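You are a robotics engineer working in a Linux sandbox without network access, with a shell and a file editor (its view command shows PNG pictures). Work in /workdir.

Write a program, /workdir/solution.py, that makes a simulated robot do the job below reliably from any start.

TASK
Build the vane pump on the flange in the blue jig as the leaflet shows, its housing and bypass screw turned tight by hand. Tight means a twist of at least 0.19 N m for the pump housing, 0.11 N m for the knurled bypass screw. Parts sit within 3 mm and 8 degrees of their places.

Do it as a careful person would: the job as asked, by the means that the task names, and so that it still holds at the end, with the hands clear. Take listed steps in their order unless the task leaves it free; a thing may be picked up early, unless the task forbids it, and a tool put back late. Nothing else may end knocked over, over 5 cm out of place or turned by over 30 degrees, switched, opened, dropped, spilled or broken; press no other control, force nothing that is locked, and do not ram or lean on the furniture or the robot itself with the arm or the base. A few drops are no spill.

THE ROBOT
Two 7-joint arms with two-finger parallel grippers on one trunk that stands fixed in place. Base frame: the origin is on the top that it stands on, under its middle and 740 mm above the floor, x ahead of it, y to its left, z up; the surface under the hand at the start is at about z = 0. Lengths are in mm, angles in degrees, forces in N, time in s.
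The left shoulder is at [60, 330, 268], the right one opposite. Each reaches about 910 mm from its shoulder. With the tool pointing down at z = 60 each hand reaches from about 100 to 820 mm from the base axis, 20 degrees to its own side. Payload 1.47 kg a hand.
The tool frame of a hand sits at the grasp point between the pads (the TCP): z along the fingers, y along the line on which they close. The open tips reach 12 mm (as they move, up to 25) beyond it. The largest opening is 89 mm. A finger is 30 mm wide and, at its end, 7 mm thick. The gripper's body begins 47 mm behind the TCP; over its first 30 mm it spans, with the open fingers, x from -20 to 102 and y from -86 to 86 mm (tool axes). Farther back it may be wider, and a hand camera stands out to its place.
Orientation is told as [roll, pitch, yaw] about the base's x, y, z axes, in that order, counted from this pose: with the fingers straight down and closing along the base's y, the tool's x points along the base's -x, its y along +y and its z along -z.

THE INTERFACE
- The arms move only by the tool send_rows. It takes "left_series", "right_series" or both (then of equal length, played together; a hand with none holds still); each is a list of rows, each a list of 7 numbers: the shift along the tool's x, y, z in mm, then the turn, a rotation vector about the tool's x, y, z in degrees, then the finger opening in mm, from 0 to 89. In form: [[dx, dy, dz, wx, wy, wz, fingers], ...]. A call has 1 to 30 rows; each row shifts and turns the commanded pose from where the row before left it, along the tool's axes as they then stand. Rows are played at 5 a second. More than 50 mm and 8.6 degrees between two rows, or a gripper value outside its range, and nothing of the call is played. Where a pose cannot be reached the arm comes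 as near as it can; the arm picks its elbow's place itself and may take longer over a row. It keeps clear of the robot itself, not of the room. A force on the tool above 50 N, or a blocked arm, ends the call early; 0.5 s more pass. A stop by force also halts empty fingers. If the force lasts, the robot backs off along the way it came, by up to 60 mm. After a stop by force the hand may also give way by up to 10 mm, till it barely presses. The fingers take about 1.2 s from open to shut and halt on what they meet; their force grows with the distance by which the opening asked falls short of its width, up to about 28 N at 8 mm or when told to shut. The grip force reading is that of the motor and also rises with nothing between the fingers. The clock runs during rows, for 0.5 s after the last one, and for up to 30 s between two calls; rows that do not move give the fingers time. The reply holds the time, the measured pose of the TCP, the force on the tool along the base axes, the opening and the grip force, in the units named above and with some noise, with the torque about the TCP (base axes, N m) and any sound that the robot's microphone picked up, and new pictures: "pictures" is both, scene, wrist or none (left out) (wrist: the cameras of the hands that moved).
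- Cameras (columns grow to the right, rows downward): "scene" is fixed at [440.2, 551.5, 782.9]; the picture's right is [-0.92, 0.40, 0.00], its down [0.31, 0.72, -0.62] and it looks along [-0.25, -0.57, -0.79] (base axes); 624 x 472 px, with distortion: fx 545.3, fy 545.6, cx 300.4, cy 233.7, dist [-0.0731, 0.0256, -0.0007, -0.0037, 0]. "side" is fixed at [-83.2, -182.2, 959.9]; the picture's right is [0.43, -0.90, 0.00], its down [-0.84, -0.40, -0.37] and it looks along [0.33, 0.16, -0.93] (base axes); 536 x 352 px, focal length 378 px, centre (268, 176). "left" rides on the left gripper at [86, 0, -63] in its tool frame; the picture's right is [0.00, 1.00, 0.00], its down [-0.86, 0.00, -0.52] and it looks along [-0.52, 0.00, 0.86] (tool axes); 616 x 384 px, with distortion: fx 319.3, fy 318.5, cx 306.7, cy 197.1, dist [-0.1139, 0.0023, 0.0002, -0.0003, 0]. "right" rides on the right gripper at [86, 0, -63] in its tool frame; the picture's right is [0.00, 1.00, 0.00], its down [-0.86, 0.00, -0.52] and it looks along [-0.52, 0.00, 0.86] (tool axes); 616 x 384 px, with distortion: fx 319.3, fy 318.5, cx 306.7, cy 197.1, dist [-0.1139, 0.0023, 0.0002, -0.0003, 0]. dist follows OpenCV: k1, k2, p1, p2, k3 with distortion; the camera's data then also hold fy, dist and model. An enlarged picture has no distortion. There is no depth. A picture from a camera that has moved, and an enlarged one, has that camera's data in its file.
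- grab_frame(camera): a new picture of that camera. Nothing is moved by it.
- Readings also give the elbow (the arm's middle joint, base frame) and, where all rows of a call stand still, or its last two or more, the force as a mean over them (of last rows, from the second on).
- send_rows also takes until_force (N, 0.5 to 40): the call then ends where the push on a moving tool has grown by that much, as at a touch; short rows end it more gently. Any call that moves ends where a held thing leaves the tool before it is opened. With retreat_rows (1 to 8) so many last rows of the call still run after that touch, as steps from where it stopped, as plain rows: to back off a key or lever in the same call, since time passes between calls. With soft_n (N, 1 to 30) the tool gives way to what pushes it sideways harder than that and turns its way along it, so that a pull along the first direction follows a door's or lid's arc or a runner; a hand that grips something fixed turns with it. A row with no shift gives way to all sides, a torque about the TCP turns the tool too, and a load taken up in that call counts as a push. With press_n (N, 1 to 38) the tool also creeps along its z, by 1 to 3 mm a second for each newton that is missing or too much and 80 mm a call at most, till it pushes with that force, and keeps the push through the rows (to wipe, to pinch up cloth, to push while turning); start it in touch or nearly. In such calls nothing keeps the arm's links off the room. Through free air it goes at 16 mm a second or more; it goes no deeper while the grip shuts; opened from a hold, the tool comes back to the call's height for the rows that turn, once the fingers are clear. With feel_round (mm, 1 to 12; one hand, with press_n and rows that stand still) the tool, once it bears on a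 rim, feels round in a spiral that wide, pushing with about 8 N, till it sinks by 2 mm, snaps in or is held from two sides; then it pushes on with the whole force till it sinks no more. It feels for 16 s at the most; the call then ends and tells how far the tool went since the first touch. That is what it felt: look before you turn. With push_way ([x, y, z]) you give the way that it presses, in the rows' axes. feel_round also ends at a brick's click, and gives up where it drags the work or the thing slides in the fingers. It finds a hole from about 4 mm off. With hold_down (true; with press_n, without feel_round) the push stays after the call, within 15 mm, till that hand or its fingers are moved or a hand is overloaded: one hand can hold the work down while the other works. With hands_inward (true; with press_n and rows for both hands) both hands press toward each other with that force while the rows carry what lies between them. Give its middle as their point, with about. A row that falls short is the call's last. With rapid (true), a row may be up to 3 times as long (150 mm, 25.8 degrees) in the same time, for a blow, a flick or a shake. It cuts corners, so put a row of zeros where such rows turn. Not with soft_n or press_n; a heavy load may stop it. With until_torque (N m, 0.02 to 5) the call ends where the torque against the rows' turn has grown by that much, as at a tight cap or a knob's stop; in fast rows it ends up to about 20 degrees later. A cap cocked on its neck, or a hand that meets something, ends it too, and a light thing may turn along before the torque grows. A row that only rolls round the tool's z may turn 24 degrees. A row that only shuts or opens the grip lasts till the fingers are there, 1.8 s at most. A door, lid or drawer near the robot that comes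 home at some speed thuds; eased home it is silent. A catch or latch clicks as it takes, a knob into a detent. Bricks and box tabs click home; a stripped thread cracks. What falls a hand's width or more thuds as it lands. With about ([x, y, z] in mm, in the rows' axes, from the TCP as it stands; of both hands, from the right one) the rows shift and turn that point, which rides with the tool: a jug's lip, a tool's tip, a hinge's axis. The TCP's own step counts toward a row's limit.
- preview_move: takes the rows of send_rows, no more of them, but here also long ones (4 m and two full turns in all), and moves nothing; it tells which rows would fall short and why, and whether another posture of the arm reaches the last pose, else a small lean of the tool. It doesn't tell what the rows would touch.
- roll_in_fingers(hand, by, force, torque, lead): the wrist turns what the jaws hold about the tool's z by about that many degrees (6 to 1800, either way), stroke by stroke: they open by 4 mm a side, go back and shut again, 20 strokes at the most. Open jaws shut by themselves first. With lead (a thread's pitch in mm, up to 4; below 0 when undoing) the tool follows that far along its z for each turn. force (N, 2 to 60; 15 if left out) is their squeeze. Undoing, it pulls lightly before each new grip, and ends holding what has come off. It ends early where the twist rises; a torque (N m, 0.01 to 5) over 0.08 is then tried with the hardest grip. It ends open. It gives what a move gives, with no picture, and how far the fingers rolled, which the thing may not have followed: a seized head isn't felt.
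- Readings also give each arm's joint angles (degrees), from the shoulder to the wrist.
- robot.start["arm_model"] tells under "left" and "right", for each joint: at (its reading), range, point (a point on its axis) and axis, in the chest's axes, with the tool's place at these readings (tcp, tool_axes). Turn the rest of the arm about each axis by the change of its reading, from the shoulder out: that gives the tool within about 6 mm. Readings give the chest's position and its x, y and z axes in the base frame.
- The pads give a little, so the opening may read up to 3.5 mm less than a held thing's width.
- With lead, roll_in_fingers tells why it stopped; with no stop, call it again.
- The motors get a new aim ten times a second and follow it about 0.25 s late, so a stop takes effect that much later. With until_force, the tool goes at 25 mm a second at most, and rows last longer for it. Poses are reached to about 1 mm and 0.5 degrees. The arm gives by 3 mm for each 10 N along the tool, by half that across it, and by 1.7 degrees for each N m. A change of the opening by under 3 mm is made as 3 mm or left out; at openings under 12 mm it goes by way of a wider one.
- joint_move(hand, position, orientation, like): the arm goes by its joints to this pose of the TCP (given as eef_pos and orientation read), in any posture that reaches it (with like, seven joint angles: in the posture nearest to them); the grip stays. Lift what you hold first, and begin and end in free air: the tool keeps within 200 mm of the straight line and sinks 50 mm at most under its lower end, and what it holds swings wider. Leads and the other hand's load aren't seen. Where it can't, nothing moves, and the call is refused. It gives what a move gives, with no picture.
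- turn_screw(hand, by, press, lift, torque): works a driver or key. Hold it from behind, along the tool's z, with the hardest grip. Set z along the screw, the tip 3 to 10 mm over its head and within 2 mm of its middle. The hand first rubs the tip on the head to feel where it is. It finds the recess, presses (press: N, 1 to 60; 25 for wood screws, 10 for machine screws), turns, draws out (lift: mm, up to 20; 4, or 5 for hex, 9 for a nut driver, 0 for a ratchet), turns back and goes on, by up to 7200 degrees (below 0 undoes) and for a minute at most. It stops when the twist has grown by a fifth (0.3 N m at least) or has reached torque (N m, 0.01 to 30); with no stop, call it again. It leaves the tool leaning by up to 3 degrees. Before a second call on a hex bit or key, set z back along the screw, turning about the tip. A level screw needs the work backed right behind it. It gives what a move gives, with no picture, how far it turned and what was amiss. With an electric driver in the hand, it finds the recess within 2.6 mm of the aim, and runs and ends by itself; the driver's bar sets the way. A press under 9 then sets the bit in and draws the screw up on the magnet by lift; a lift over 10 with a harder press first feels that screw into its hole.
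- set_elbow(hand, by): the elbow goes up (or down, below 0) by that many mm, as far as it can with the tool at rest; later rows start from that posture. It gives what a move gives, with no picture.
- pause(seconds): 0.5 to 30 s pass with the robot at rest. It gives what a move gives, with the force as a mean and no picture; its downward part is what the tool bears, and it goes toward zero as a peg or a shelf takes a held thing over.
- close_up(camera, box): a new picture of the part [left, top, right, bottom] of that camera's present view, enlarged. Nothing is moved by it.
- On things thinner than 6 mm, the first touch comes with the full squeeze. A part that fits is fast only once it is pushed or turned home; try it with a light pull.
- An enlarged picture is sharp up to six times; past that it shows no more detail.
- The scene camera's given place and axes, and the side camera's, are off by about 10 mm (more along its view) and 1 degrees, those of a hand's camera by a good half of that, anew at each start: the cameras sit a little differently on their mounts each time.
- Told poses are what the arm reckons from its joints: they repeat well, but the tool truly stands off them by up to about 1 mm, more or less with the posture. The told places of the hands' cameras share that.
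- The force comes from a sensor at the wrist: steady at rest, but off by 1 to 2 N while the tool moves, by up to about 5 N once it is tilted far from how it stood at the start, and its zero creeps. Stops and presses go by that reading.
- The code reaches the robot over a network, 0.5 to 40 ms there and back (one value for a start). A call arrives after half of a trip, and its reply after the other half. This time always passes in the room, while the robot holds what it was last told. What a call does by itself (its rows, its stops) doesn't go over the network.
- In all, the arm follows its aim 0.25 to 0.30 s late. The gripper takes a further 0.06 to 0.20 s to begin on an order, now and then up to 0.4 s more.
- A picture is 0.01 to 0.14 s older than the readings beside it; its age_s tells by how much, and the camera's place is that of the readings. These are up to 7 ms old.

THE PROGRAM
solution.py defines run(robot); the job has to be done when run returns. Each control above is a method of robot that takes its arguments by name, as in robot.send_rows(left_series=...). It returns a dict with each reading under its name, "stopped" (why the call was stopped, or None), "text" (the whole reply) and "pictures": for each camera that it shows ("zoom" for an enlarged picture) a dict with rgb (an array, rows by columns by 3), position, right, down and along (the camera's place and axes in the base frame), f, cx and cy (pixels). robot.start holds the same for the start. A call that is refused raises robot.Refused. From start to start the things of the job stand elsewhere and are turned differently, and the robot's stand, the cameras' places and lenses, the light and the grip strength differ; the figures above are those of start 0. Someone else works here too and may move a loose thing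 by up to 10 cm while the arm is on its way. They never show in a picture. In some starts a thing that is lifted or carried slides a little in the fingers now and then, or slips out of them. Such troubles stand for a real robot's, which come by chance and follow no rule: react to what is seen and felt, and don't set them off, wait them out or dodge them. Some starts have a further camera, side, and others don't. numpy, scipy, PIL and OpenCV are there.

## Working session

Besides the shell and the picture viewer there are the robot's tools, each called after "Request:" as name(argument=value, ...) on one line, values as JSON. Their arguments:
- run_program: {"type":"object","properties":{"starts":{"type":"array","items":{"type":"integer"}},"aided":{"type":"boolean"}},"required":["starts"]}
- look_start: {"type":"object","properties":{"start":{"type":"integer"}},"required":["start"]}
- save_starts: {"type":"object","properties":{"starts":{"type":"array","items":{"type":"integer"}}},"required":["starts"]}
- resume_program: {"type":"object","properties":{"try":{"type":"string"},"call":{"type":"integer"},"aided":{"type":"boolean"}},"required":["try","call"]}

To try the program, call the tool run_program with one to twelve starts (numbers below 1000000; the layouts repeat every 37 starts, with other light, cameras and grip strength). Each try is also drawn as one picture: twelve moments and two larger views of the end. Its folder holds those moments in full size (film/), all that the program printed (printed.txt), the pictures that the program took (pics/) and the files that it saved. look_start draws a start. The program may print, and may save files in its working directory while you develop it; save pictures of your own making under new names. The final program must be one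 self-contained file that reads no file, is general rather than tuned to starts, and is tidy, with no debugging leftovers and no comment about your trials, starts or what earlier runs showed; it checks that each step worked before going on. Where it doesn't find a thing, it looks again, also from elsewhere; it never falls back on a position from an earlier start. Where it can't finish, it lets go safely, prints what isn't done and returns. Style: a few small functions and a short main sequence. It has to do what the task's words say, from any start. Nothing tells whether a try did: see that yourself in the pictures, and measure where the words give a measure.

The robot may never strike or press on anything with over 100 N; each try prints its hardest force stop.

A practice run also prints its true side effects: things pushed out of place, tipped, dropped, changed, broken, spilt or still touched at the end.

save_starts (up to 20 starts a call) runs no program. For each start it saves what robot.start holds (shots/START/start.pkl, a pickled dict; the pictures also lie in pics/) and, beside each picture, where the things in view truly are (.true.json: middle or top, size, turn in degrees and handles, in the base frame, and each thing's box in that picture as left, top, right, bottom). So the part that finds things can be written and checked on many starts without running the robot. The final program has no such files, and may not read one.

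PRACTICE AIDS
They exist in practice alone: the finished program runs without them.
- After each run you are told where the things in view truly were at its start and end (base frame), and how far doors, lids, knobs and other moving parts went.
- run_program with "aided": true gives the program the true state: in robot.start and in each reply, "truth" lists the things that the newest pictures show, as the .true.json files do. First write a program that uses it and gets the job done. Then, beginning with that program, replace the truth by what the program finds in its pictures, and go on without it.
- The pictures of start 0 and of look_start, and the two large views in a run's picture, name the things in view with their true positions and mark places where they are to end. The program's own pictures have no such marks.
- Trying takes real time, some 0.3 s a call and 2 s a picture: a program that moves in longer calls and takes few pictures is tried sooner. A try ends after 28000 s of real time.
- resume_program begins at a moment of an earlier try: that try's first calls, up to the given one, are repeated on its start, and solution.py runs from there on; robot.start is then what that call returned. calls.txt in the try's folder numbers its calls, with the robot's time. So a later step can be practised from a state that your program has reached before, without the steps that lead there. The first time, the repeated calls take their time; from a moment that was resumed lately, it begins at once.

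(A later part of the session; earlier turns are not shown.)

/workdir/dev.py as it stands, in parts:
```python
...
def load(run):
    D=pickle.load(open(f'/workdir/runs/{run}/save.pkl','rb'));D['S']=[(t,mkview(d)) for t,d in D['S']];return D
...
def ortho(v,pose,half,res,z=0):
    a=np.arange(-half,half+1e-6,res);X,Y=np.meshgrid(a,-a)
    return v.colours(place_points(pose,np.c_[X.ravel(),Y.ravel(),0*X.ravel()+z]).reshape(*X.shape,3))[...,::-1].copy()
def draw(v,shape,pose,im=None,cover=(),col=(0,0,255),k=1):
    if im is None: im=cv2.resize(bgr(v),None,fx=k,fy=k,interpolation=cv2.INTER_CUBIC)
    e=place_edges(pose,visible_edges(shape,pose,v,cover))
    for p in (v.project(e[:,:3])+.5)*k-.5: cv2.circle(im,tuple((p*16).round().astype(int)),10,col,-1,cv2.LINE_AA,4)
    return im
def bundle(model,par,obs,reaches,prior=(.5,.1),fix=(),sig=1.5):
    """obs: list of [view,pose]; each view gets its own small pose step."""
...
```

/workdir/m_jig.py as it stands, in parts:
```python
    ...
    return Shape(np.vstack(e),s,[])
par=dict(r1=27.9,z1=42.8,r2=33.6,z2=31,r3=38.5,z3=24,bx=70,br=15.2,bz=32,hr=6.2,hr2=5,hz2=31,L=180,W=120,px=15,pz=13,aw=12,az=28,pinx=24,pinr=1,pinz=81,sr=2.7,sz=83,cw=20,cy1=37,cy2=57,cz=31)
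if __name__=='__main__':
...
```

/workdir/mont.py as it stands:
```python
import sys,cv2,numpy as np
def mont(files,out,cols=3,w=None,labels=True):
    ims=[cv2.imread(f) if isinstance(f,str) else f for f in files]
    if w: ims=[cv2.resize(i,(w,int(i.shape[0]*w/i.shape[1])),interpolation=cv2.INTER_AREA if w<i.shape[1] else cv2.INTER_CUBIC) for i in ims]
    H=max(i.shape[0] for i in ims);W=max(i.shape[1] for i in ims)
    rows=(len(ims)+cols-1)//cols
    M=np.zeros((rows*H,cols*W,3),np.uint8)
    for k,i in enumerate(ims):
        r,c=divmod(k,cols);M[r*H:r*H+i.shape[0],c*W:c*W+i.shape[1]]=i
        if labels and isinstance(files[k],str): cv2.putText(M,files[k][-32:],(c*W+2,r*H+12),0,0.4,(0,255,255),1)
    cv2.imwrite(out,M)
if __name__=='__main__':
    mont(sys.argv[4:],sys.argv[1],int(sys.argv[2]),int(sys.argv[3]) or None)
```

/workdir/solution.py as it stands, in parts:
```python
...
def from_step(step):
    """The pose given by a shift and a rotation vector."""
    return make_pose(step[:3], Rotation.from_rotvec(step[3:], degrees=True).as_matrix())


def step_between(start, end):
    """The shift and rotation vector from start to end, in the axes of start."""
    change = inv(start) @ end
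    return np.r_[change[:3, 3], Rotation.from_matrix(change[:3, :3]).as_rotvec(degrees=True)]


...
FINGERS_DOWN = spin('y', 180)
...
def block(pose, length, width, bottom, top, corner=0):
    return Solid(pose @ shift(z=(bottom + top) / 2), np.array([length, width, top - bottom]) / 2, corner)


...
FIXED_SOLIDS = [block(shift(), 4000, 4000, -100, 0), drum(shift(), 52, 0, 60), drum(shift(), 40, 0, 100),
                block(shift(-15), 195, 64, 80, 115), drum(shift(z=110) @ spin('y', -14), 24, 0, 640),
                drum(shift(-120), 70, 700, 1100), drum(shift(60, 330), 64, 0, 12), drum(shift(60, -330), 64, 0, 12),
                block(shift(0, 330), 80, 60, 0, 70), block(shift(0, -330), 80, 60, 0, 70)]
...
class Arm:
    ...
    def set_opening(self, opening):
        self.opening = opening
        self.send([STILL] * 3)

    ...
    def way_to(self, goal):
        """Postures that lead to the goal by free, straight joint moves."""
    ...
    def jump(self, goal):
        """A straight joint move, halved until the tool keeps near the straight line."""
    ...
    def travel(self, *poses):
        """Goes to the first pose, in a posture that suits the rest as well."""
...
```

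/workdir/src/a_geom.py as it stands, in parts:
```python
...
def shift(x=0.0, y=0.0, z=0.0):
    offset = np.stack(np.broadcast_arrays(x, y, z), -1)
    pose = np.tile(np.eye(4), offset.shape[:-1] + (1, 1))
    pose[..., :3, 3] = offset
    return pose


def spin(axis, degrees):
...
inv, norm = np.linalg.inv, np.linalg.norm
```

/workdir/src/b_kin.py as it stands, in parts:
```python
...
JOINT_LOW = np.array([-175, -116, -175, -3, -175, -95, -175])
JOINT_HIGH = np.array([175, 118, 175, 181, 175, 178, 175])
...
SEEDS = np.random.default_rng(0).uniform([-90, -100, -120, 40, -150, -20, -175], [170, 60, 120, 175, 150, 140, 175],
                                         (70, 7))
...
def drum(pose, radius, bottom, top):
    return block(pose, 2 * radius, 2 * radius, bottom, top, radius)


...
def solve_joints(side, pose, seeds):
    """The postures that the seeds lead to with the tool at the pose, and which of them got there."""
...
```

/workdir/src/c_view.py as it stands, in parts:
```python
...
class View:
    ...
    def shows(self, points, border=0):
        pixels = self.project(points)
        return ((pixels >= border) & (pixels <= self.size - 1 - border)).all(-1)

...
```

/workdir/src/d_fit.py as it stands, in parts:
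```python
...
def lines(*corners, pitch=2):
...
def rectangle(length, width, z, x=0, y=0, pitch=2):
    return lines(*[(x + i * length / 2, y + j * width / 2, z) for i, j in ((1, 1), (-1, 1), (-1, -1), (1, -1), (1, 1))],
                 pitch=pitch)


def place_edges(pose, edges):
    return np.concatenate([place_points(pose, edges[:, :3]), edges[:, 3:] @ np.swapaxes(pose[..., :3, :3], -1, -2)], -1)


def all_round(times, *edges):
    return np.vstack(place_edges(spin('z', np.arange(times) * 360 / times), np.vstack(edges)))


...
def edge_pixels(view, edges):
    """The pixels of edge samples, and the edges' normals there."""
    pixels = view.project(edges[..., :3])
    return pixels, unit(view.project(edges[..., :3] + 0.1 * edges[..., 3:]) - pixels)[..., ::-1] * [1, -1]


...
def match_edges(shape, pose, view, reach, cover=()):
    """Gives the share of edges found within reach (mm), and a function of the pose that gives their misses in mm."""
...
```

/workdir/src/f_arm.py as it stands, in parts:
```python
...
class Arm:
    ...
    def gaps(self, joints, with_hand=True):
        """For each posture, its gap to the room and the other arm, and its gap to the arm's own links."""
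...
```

View /tmp/a7.png

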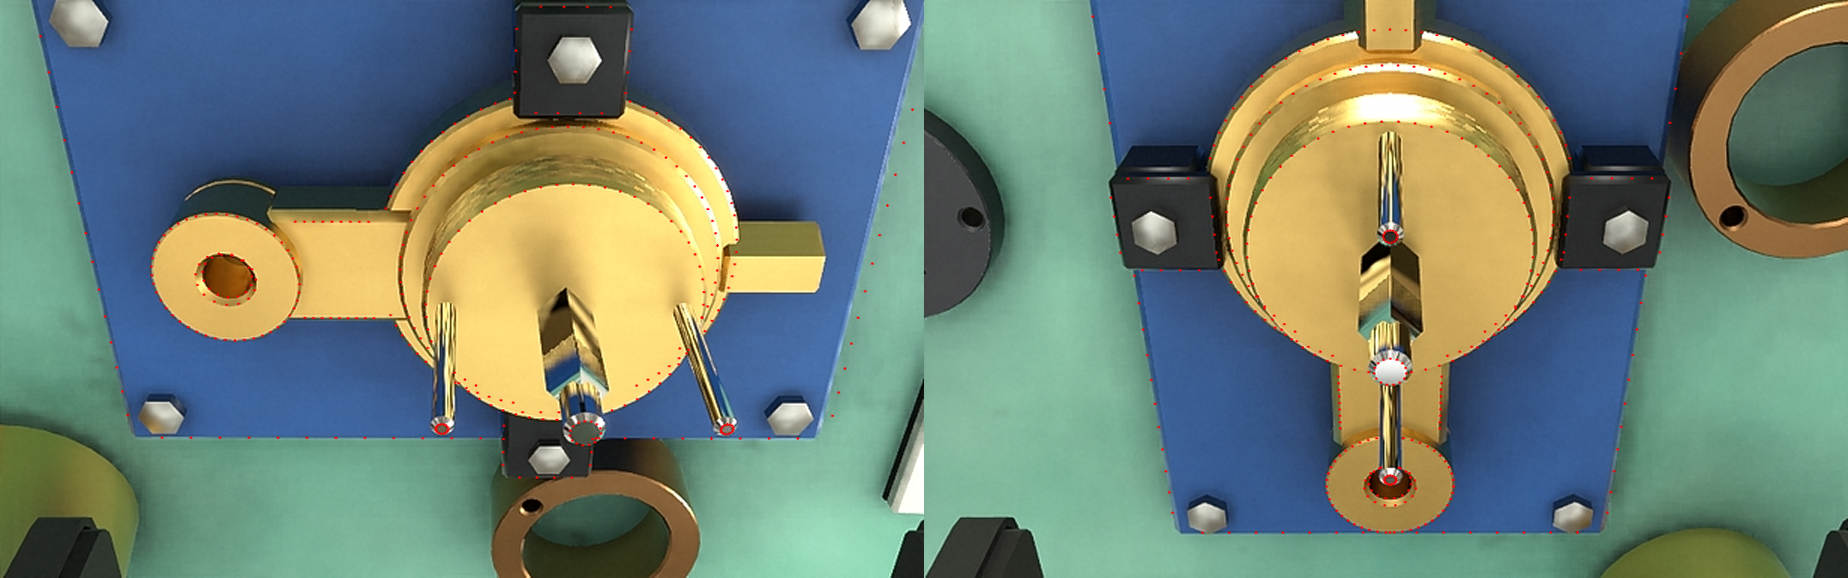

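```bash
cd /workdir; cat >> dev.py <<'E'
def consensus(obs,edge_at,A,B,solids=None):
    """mean edge strength over views for edge_at(a,b), linear in a,b"""
    e0=edge_at(A.mean(),B.mean());da=(edge_at(A.mean()+1e-6,B.mean())-e0)/1e-6;db=(edge_at(A.mean(),B.mean()+1e-6)-e0)/1e-6
    E=e0+(A-A.mean())[None,:,None,None]*da+(B-B.mean())[:,None,None,None]*db;out=0
    for v,T in obs:
        gx=ndimage.gaussian_filter(v.tones,(.7,.7,0),order=(0,1,0));gy=ndimage.gaussian_filter(v.tones,(.7,.7,0),order=(1,0,0))
        pix,nr=edge_pixels(v,place_edges(T,E.reshape(-1,6)));m=pix.reshape(len(B),-1,2).astype(np.float32);nr=nr.reshape(len(B),-1,2)
        g=norm(cv2.remap(gx,m,None,1)*nr[...,:1]+cv2.remap(gy,m,None,1)*nr[...,1:],axis=2)
        out=out+np.sqrt(g).reshape(E.shape[:3]).mean(2)
    return out/len(obs)
def cmap(M,A,B,k=3,name='',top=8):
    pk=(M==ndimage.maximum_filter(M,5));i=np.argwhere(pk);i=i[np.argsort(-M[pk])][:top]
    print(name,[(round(float(A[b]),2),round(float(B[a]),2),round(float(M[a,b]),2)) for a,b in i])
    im=cv2.applyColorMap(cv2.resize((255*(M-M.min())/np.ptp(M)).astype(np.uint8)[::-1],None,fx=k,fy=k),cv2.COLORMAP_INFERNO);return im
E
sed -i 's/L=180,W=120,px=15,pz=13/L=179,W=120,px=17,pz=12/; s/z1=42.8/z1=44/' m_jig.py; cat >> m_jig.py <<'E'
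  O=[(v,T) for (v,_),T in zip(obs,Ts)];ims=[];r=lambda a,b,s=.2:np.arange(a,b,s)
  pickle.dump([(v.__dict__,T) for v,T in O],open('/tmp/jigobs.pkl','wb'))
  for name,f,A,B in [('flange',lambda a,b:all_round(2,arc(a,b,span=(25,65)),arc(a,b,span=(115,155))),r(24,44),r(8,48)),
    ('boss',lambda a,b:arc(a,b,70,span=(-120,120),pitch=2),r(3,19),r(8,38)),
    ('side',lambda a,b:np.vstack([lines((20,a,b),(80,a,b),pitch=5),lines((20,-a,b),(80,-a,b),pitch=5)]),r(55,65),r(-3,17)),
    ('end+',lambda a,b:lines((a,-40,b),(a,40,b),pitch=5),r(100,112),r(-3,17)),('end-',lambda a,b:lines((-a,-40,b),(-a,40,b),pitch=5),r(66,78),r(-3,17)),
    ('arm',lambda a,b:np.vstack([lines((42,a,b),(56,a,b)),lines((42,-a,b),(56,-a,b))]),r(7,17),r(8,33)),
    ('clampx',lambda a,b:all_round(2,lines((a,40,b),(a,54,b)),lines((-a,40,b),(-a,54,b))),r(6,15),r(20,36)),
    ('clampy',lambda a,b:all_round(2,lines((-8,a,b),(8,a,b))),r(33,61),r(20,38)),
    ('pin',lambda a,b:all_round(2,arc(a,b,23.8)),r(.3,4,.1),r(76,85,.1)),('shaft',lambda a,b:arc(a,b),r(1,6,.1),r(68,86,.1)),
    ('square',lambda a,b:place_edges(spin('z',45),all_round(4,lines((a,-3,b),(a,3,b),pitch=1))),r(2,7,.1),r(40,78))]:
    ims.append(cmap(consensus(O,f,A,B),A,B,name=name,top=6))
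  cv2.imwrite('/tmp/a8.png',np.hstack([np.pad(i,((0,600-i.shape[0]),(0,4),(0,0))) for i in ims[:8]]))
E
python3 m_jig.py | grep -v '^ \['
```

```text
0 left [-1.17  0.21  4.24 -0.39  0.38  0.48] [250.6   28.03  -0.52] -90.07 0.27
0 right [-4.75 -2.74  0.61 -0.24  0.13 -0.07] [249.5   30.11   0.96] -89.92 0.26
18 left [ -1.32  -5.19 -13.24  -0.13   0.6   -0.62] [ 300.49 -221.42   -1.24] -89.41 0.27
18 right [ 0.96 -3.09 -5.49 -0.29 -0.31 -0.31] [ 299.39 -219.96    0.59] -89.89 0.28
27 left [ 3.86 -0.21  1.64 -0.29  0.24 -0.28] [251.75 129.09  -1.37] -89.65 0.26
27 right [ 0.34  0.52  8.31  0.17  0.09 -0.78] [249.68 128.74   1.87] -89.53 0.28
med res 0.091 {'r1': 27.67, 'z1': 44.18, 'r2': 33.6, 'z2': 30.1, 'r3': 38.91, 'z3': 25.16, 'bx': 70.19, 'br': 15.37, 'bz': 32.36, 'hr': 6.31, 'hr2': 5.21, 'hz2': 30.98, 'L': 179.87, 'W': 120.54, 'px': 16.99, 'pz': 11.28, 'aw': 11.82, 'az': 28.63, 'pinx': 23.73, 'pinr': 1.03, 'pinz': 81.12, 'sr': 2.56, 'sz': 82.13, 'cw': 19.22, 'cy1': 36.17, 'cy2': 56.1, 'cz': 31.34}
[0.16 0.17 0.28 0.07 0.08 0.03] [[-0.1  -0.27  0.25 -0.04  0.13  0.03]
flange [(27.8, 44.2, 0.64), (39.0, 25.4, 0.55), (38.0, 26.8, 0.53), (28.6, 43.0, 0.48), (33.6, 34.8, 0.45), (33.2, 32.6, 0.4)]
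boss [(5.4, 31.0, 0.59), (15.6, 32.0, 0.58), (6.4, 32.6, 0.56), (3.2, 18.8, 0.29), (3.2, 27.2, 0.27), (3.6, 27.8, 0.27)]
side [(60.4, 11.0, 0.42), (59.2, 14.8, 0.34), (59.0, 15.4, 0.34), (58.4, 13.4, 0.34), (62.0, 5.4, 0.31), (59.8, 8.6, 0.25)]
end+ [(106.8, 11.4, 0.39), (105.2, 13.0, 0.29), (111.6, 6.8, 0.17), (110.8, 7.6, 0.17), (100.0, -3.0, 0.1), (107.0, 16.2, 0.09)]
end- [(73.0, 11.2, 0.32), (76.8, 7.4, 0.15), (68.4, -3.0, 0.12), (67.4, -0.4, 0.12), (66.4, -0.6, 0.12), (66.0, 1.0, 0.12)]
arm [(11.8, 28.6, 0.64), (13.6, 26.2, 0.57), (12.0, 23.4, 0.52), (13.4, 31.4, 0.42), (14.4, 16.8, 0.36), (12.6, 16.8, 0.36)]
clampx [(10.6, 30.2, 0.52), (9.6, 31.6, 0.42), (10.6, 25.2, 0.4), (9.6, 28.2, 0.33), (9.4, 25.4, 0.32), (9.8, 35.0, 0.32)]
clampy [(33.4, 30.0, 0.63), (34.6, 32.8, 0.62), (56.4, 30.4, 0.61), (35.4, 34.8, 0.6), (35.2, 29.0, 0.59), (34.0, 27.2, 0.58)]
pin [(2.0, 80.2, 0.48), (1.1, 81.2, 0.47), (1.1, 78.8, 0.43), (1.9, 76.0, 0.41), (1.2, 76.5, 0.41), (1.9, 77.8, 0.4)]
shaft [(3.5, 81.0, 0.56), (2.6, 82.2, 0.55), (3.5, 72.6, 0.47), (3.5, 74.9, 0.44), (2.9, 80.1, 0.42), (3.7, 78.8, 0.39)]
square [(3.3, 72.2, 0.43), (3.0, 75.4, 0.41), (2.9, 74.0, 0.41), (4.1, 73.6, 0.39), (3.9, 44.2, 0.38), (2.0, 73.6, 0.37)]
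```

View /tmp/a8.png

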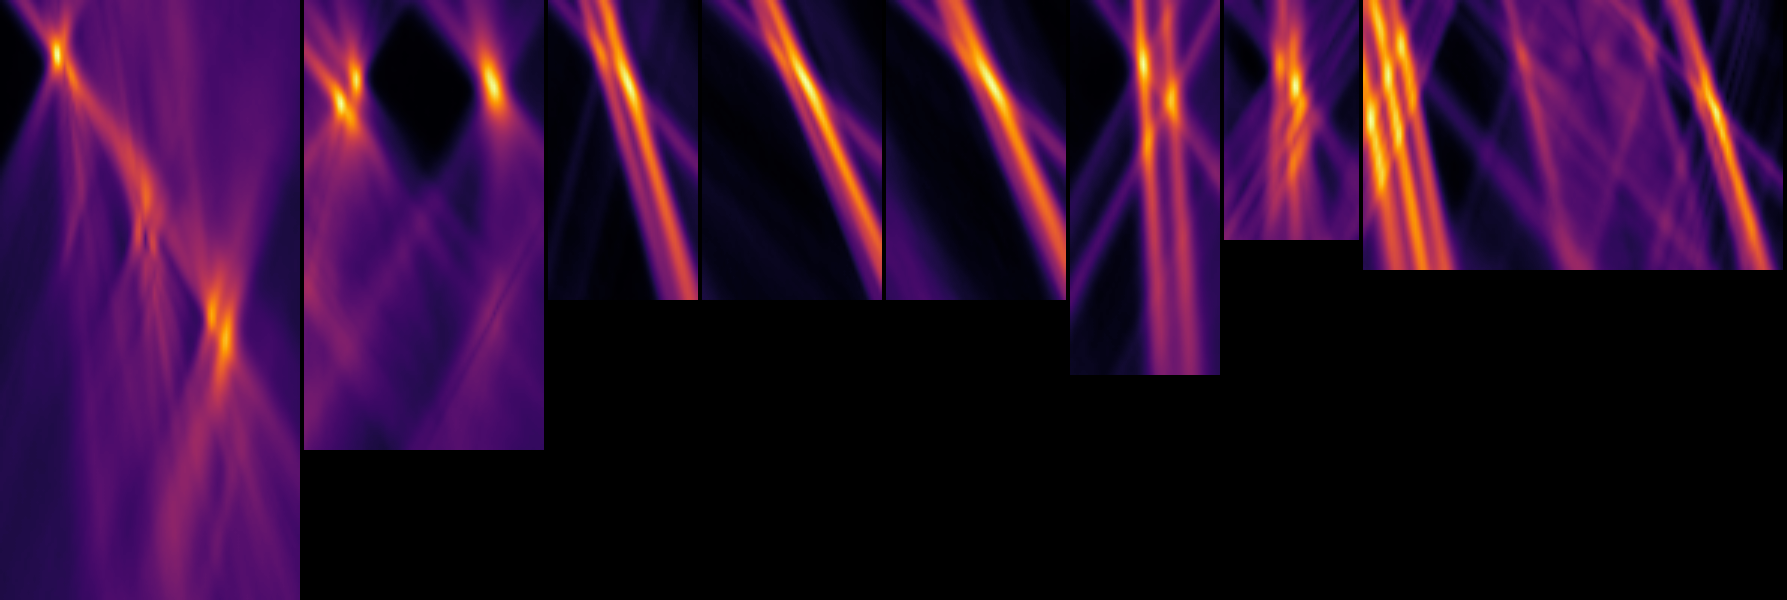

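```bash
cd /workdir
cat > m_parts.py <<'E'
from dev import *
CAL=pickle.load(open('/tmp/cal.pkl','rb'))
def plate(R,hx,hr,cr,k1,k2,ka):
    k=[arc(k1,9,span=(90-ka,90+ka),pitch=2.1),arc(k2,9,span=(90-ka,90+ka),pitch=2.1)]+[place_edges(spin('z',90+s*ka),lines((k1,0,9),(k2,0,9),pitch=1.2)) for s in(1,-1)]
    return Shape(np.vstack([arc(R,9),arc(cr,9),all_round(2,arc(hr,9,hx),*k)]),[],[])
def ring(R,hx,hr,cr,ex,ey):
    return Shape(np.vstack([arc(R,22),arc(cr,22,ex,ey),all_round(2,arc(hr,22,hx))]),[],[])
def rotor(R,sw,si,q):
    return Shape(np.vstack([rectangle(2*q,2*q,22,pitch=1.5),all_round(4,arc(R,22,span=(10,80),pitch=1.9),lines((17.5,sw,22),(si,sw,22),(si,-sw,22),(17.5,-sw,22),pitch=1.4))]),[],[])
def housing(R,z,R2,z2,h):
    return Shape(np.vstack([arc(R,z),arc(R2,z2),all_round(6,lines((h,0,69),(h/2,h*.866,69)))]),[drum(shift(),32.5,0,55),drum(shift(),16,0,68)],[])
M={'plate':(plate,dict(R=28,hx=23.73,hr=3.3,cr=7.1,k1=12.3,k2=17.7,ka=35),9),'ring':(ring,dict(R=28,hx=23.73,hr=3.3,cr=20.4,ex=0,ey=0),22),'rotor':(rotor,dict(R=17.8,sw=2.45,si=7,q=4.8),22),'housing':(housing,dict(R=31.7,z=57,R2=33.5,z2=55,h=18),69)}
ims=[]
for n,(f,par,h) in M.items():
    obs=[]
    for run in (0,18,27):
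        for t,v in load(f'007_start{run}')['S']:
            if t[0]=='part' and t[2]['name'].endswith(n):
                v.pose=v.told@CAL[run,t[1]];tt=t[2]
                if not v.shows(np.array(tt['centre']),50) or (run==0 and n=='rotor'): continue
                c=[shift(*tt['centre'])@spin('z',a)@spin('x',tt['tilt'])@spin('z',tt['yaw']-a+b)@shift(z=-h/2) for a in range(0,360,15) for b in ((0,30) if n=='housing' else (0,))]
                sc=[match_edges(f(**par),T,v,1)[0] for T in c];obs.append((v,c[np.argmax(sc)]))
    print(n);sh,Ts,st=bundle(f,par,obs,(3,3,2,2,1.5,1.5,1,1,.7,.7,.5,.5),prior=(.7,2));print(st)
    ims+=[draw(v,sh,T,k=1.4)[50:490,210:650] for (v,_),T in list(zip(obs,Ts))[:2]]
b=[]
for run in (0,18):
    for t,v in load(f'007_start{run}')['S']:
        if t[0]=='part' and 'board' in t[2]['name']:
            v.pose=v.told@CAL[run,t[1]];T=shift(*t[2]['centre'][:2])@spin('z',t[2]['yaw']+90)
            im=ortho(v,T,110,.5,23 if run else 18)[:440,:440]
            for x in range(-100,101,20):
                for y in range(-100,101,20):cv2.drawMarker(im,(220+2*x,220+2*y),(0,0,255),0,3)
            b.append(im)
mont([ims[i] for i in (0,2,3,4,6,7)]+b,'/tmp/a9.png',4)
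E
python3 m_parts.py
```

```text
plate
med res 0.057 {'R': 27.7, 'hx': 23.79, 'hr': 3.01, 'cr': 6.53, 'k1': 12.18, 'k2': 17.46, 'ka': 34.9}
[[-0.71  1.69  0.4  -0.3  -0.32  0.23]
 [-0.02 -1.56  0.13 -0.22  0.47  0.25]
 [ 1.07 -0.18  0.41 -0.55  0.95  0.4 ]
 [ 0.85  0.03 -0.22 -0.4  -0.23  0.32]
 [ 0.59 -1.02  0.27  0.44  0.98 -0.44]
 [ 0.49  0.33  0.08 -0.77  0.59  0.34]]
ring
med res 0.105 {'R': 27.86, 'hx': 23.38, 'hr': 2.41, 'cr': 20.12, 'ex': -0.15, 'ey': 0.21}
[[-1.44 -1.57 -0.11 -0.81  1.1  -0.29]
 [ 0.09 -1.09  0.26 -0.45  1.61 -0.33]
 [ 1.12 -0.22  0.46 -0.62  2.05 -0.02]]
rotor
med res 0.147 {'R': 17.62, 'sw': 2.41, 'si': 7.01, 'q': 4.18}
[[-1.34 -0.27  0.42 -0.86  1.62  1.31]
 [-0.14 -0.73  0.19  1.01  0.6   0.22]]
housing
med res 0.038 {'R': 30.98, 'z': 54.9, 'R2': 32.92, 'z2': 52.82, 'h': 17.4}
[[-0.8   0.21  0.4  -0.46  0.75  0.6 ]
 [ 0.11  0.61 -0.52  0.48 -0.25 -0.06]
 [ 0.82  0.51  0.27  0.75 -0.46  0.33]]
```

View /tmp/a9.png

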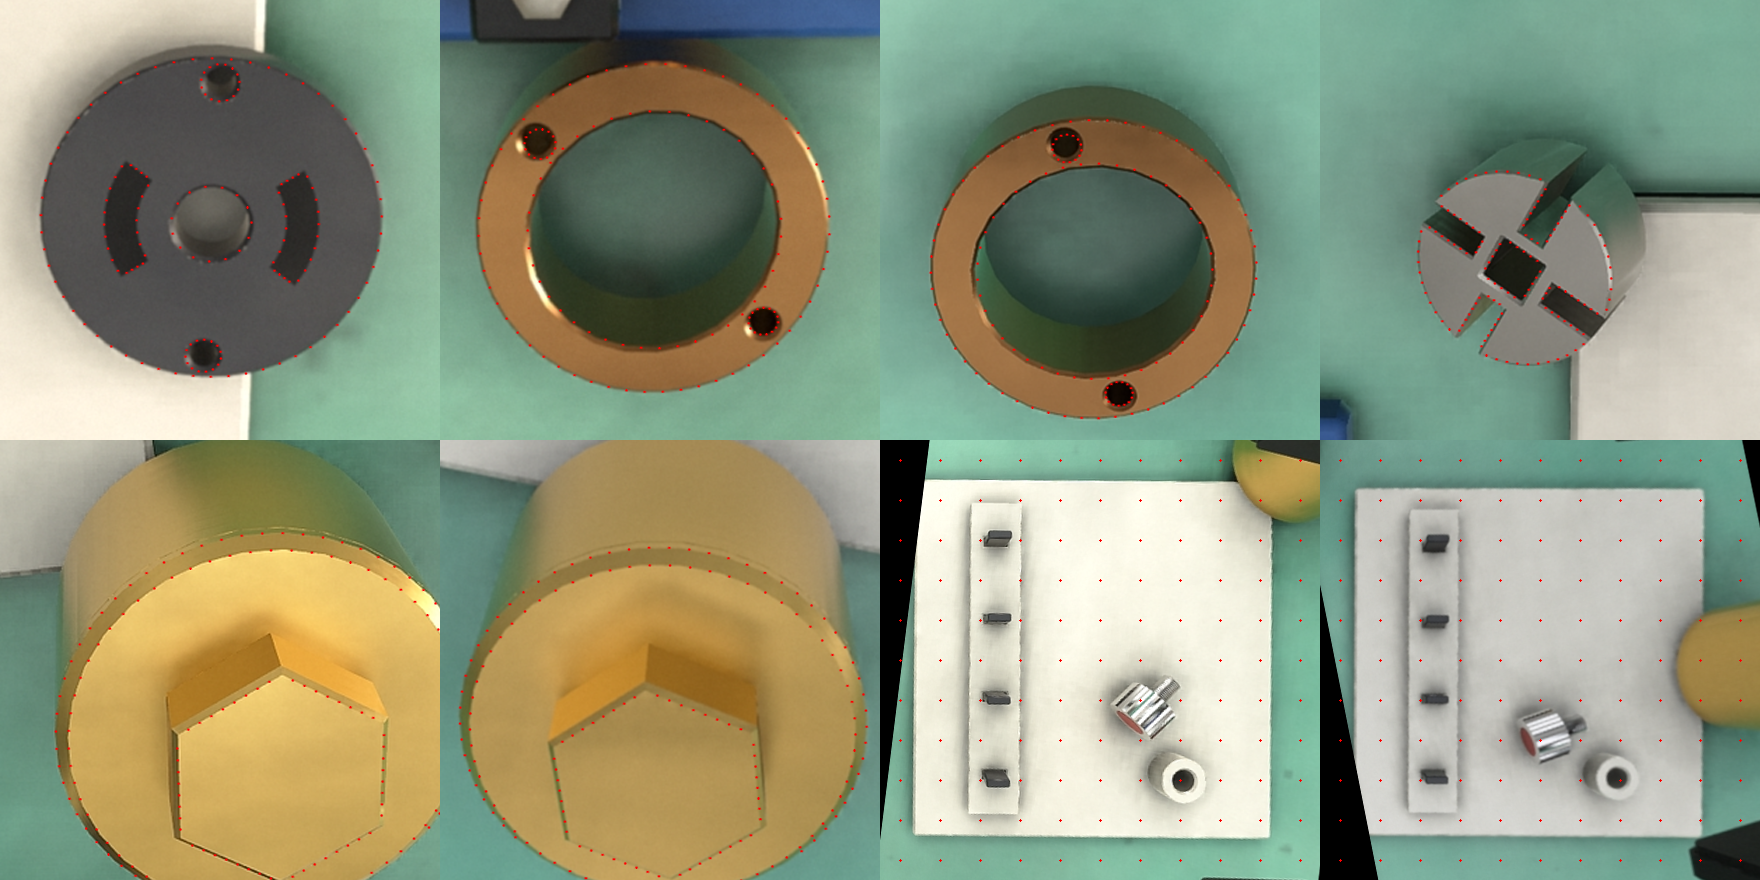

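```bash
cd /workdir
cat > /tmp/tail.py <<'E'
class Bench:
    def solids(s): return FIXED_SOLIDS+[block(shift(400)@spin('y',30)@shift(150),300,1000,-100,310)]
import time,pickle
def run(robot):
    np.set_printoptions(precision=2,suppress=True,linewidth=170)
    b=Bench();L=Arm(robot,'left',b);R=Arm(robot,'right',b);L.other=R;R.other=L
    for q in L.way_to(np.array([-80,0,0,110,0,70,-90.]))[1:]: L.jump(q)
    R.travel(shift(300,-200,200)@FINGERS_DOWN);R.set_opening(50)
    rng=np.random.default_rng(1);out=[]
    for i in range(260):
        if i<160: a=np.radians(rng.uniform(-60,110));r=rng.uniform(105,200);P=(60+r*np.cos(a),-330+r*np.sin(a),rng.uniform(28,48))
        else: a=np.radians(rng.uniform(-140,20));r=rng.uniform(100,200);P=(60+r*np.cos(a),330+r*np.sin(a),rng.uniform(28,48))
        yaw=rng.uniform(-180,180);tilt=rng.choice([0,0,-15,15])
        T=shift(*P)@spin('z',yaw)@spin('y',tilt)@FINGERS_DOWN
        st=step_between(R.aim,T);way=[from_step(st*k/3) for k in range(4)]
        r=robot.preview_move(right_series=[[*map(float,step_between(*p)),50.] for p in zip(way,way[1:])])
        out.append((P,yaw,tilt,T,r['text']))
    pickle.dump((out,L.joints,L.pose),open('save.pkl','wb'))
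E
cat src/*.py /tmp/tail.py > solution.py
```

```text
(no output)
```

Request:
run_program(starts=[2], aided=true)

```text
start 2: the program ran to its end; ended at 14 s after 263 calls; force stops 0; side effects: none; picture: runs/008_start2/film.png
truly, at the start (base frame, mm): carbon end plate middle [426.0, 534.0, 10.0], turned -76.0 degrees; slotted rotor middle [214.0, 236.0, 11.0], turned 179.0 degrees; cam ring middle [293.0, 543.0, 19.0], turned -109.0 degrees; carbon end plate middle [415.0, 383.0, 13.0], turned -11.0 degrees; pump housing middle [413.0, 11.0, 34.0], turned 119.0 degrees; knurled bypass screw middle [443.0, -67.0, 12.0], turned -103.0 degrees; leaflet middle [579.0, 166.0, 133.0], turned -91.0 degrees; kitting board middle [340.0, 446.0, 4.0], turned -102.0 degrees; kitting board middle [214.0, -66.0, 12.0], turned -121.0 degrees
truly, at the end (base frame, mm): carbon end plate middle [426.0, 534.0, 10.0], turned -76.0 degrees; slotted rotor middle [214.0, 236.0, 11.0], turned 179.0 degrees; cam ring middle [293.0, 543.0, 19.0], turned -109.0 degrees; carbon vane middle [199.0, 13.0, 19.0], turned -31.0 degrees; carbon vane middle [179.0, -22.0, 19.0], turned -31.0 degrees; carbon vane middle [158.0, -56.0, 19.0], turned -31.0 degrees; carbon end plate middle [415.0, 383.0, 13.0], turned -11.0 degrees; pump housing middle [413.0, 11.0, 34.0], turned 119.0 degrees; knurled bypass screw middle [443.0, -67.0, 12.0], turned -103.0 degrees; kitting board middle [214.0, -66.0, 12.0], turned -121.0 degrees; brass elbow middle [591.0, -375.0, 12.0], turned 178.0 degrees; parts bin middle [640.0, -350.0, 30.0], turned -90.0 degrees
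```

```bash
cd /workdir; cat >> dev.py <<'E'
class FakeRobot:
    class Refused(Exception): pass
    def __init__(s,k): s.start=pickle.load(open(f'/workdir/shots/{k}/start.pkl','rb'))
E
cat > m_reach.py <<'E'
from dev import *
class B:
    def solids(s): return FIXED_SOLIDS[1:]
out,lj,lp=pickle.load(open('runs/008_start2/save.pkl','rb'))
r=FakeRobot(2);L=Arm(r,'left',B());R=Arm(r,'right',B());R.other=L;L.joints=lj;L.pose=lp;R.width=50
seeds=np.vstack([SEEDS,np.random.default_rng(0).uniform(JOINT_LOW,JOINT_HIGH,(200,7))])
rows=[]
for i,(P,yaw,tilt,T,txt) in enumerate(out):
    q,ok=solve_joints('right',T,seeds);n=ok[:70].sum();q=q[ok];g=g2=-99;qq=None
    if len(q): room,own=R.gaps(q);m=np.minimum(room,own);g=m.max();qq=q[m.argmax()].round();g2=m[:n].max() if n else -99
    rows.append((i>=160,'no clear' not in txt,g,g2,np.hypot(P[0]-60,abs(P[1])-330),tilt,qq,np.round(P),round(yaw)))
for far in (False,True):
    for ok in (True,False): print('far',far,'robot ok',ok,sorted(int(r[2]) for r in rows if r[0]==far and r[1]==ok))
for r in sorted([r for r in rows if not r[0] and r[5]==0 and r[2]>10],key=lambda r:r[4])[:22]: print(r[1],int(r[2]),int(r[3]),int(r[4]),*r[6:])
E
python3 m_reach.py
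```

```text
far False robot ok True [10, 14, 15, 15, 17, 18, 19, 20, 20, 22, 22, 22, 23, 24, 24, 25, 25, 25, 28, 28, 29, 29, 29, 30, 32, 33, 33, 33, 35, 35, 35, 35, 35, 36, 36, 37, 37, 37, 38, 38, 38, 39, 40, 40, 40, 40, 40, 41, 41, 42, 42, 42, 43, 45, 45, 45, 47, 48, 48, 49, 49, 49, 51, 51, 52, 52, 53, 53, 54, 56, 56, 57, 58, 58, 60, 61, 62, 64, 65, 65, 65, 67, 68, 68, 69, 69, 69, 69, 69, 69, 69, 69, 69, 69, 69, 69, 69, 69, 69, 69, 69, 69]
far False robot ok False [-99, -99, -99, -34, -33, -25, -23, -22, -22, -22, -17, -15, -15, -12, -10, -10, -8, -4, -3, -2, -2, -1, 0, 0, 3, 3, 3, 4, 4, 4, 5, 5, 5, 7, 8, 9, 10, 11, 11, 12, 12, 12, 13, 14, 14, 15, 15, 16, 18, 22, 22, 24, 27, 29, 30, 34, 34, 35]
far True robot ok True [-16, -8, -2, 0, 1, 4, 4, 4, 4, 5, 5, 5, 8, 12, 13, 15, 16, 17, 19, 19, 19, 21, 22, 22, 23, 23, 24, 27, 31, 34, 35, 35, 36, 36, 36, 36, 38, 39, 46, 47, 49, 51, 52, 56, 61]
far True robot ok False [-99, -99, -99, -76, -69, -68, -66, -65, -64, -63, -62, -62, -57, -56, -53, -52, -51, -49, -47, -42, -38, -38, -38, -37, -32, -31, -28, -28, -28, -26, -26, -26, -23, -22, -19, -19, -14, -14, -12, -9, -9, -8, -6, -5, -2, -2, -1, -1, 0, 0, 1, 5, 5, 16, 23]
False 12 -55 111 [ 24. -19. -37. 173. 152. -25. 169.] [ 157. -386.   29.] -155
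False 15 -28 115 [ 35. -16. -17. 170. 169. -26.  72.] [ 173. -307.   41.] -43
False 10 10 117 [  46.  -14.   12.  169. -173.  -24.  103.] [ 114. -226.   38.] -51
True 22 -17 119 [-118.   16. -151.  170. -161.  -26. -159.] [  35. -213.   38.] -128
False 18 3 119 [ 173.   14. -152.  170. -163.  -24.   33.] [ 163. -269.   34.] -29
True 14 -4 120 [119. -15. -29. 170. 163. -25. 173.] [  80. -211.   36.] -66
True 24 21 124 [  65.   31. -131.  173. -139.  -36.  173.] [ 149. -417.   48.] 82
False 15 15 125 [ 113.  -39.  -56.  175.  128.  -41. -173.] [ 166. -264.   44.] -80
True 15 -30 126 [-146.   21. -131.  172. -144.  -27.  103.] [  35. -206.   31.] -55
False 12 12 127 [ 98. -47. -68. 178. 114. -48.  -2.] [ 187. -318.   29.] 97
False 30 20 128 [139. -54. -71. 179. 110. -54. 146.] [ 152. -240.   30.] -8
False 29 15 129 [ 117.   15. -151.  168. -164.  -27.   29.] [ 177. -386.   43.] -79
True 19 19 130 [ 106.   13. -158.  167. -169.  -25. -173.] [ 150. -425.   40.] 110
True 32 32 131 [118. -15. -43. 169. 155. -24. -97.] [ 122. -214.   31.] -163
True 23 23 131 [ 173.   12. -164.  167. -172.  -25. -159.] [ 188. -300.   41.] 161
True 24 24 132 [ 117.   14. -151.  167. -165.  -26. -170.] [ 179. -388.   40.] 121
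True 20 20 137 [  56.  -12.   19.  166. -171.  -25.  168.] [  85. -195.   42.] -101
False 24 24 140 [ 173.   16. -135.  167. -155.  -27. -132.] [ 149. -222.   39.] 146
True 38 31 140 [  56.   26. -121.  171. -135.  -32.  173.] [ 159. -429.   35.] 78
True 30 30 141 [ 83. -12. -29. 165. 167. -26. 173.] [ 155. -226.   42.] -107
True 25 25 141 [ 49. -35. -64. 173. 125. -39. -96.] [ 172. -416.   35.] 135
True 40 -2 142 [ 139.  -10.  -26.  165.  169.  -25. -122.] [  17. -195.   38.] -115
```

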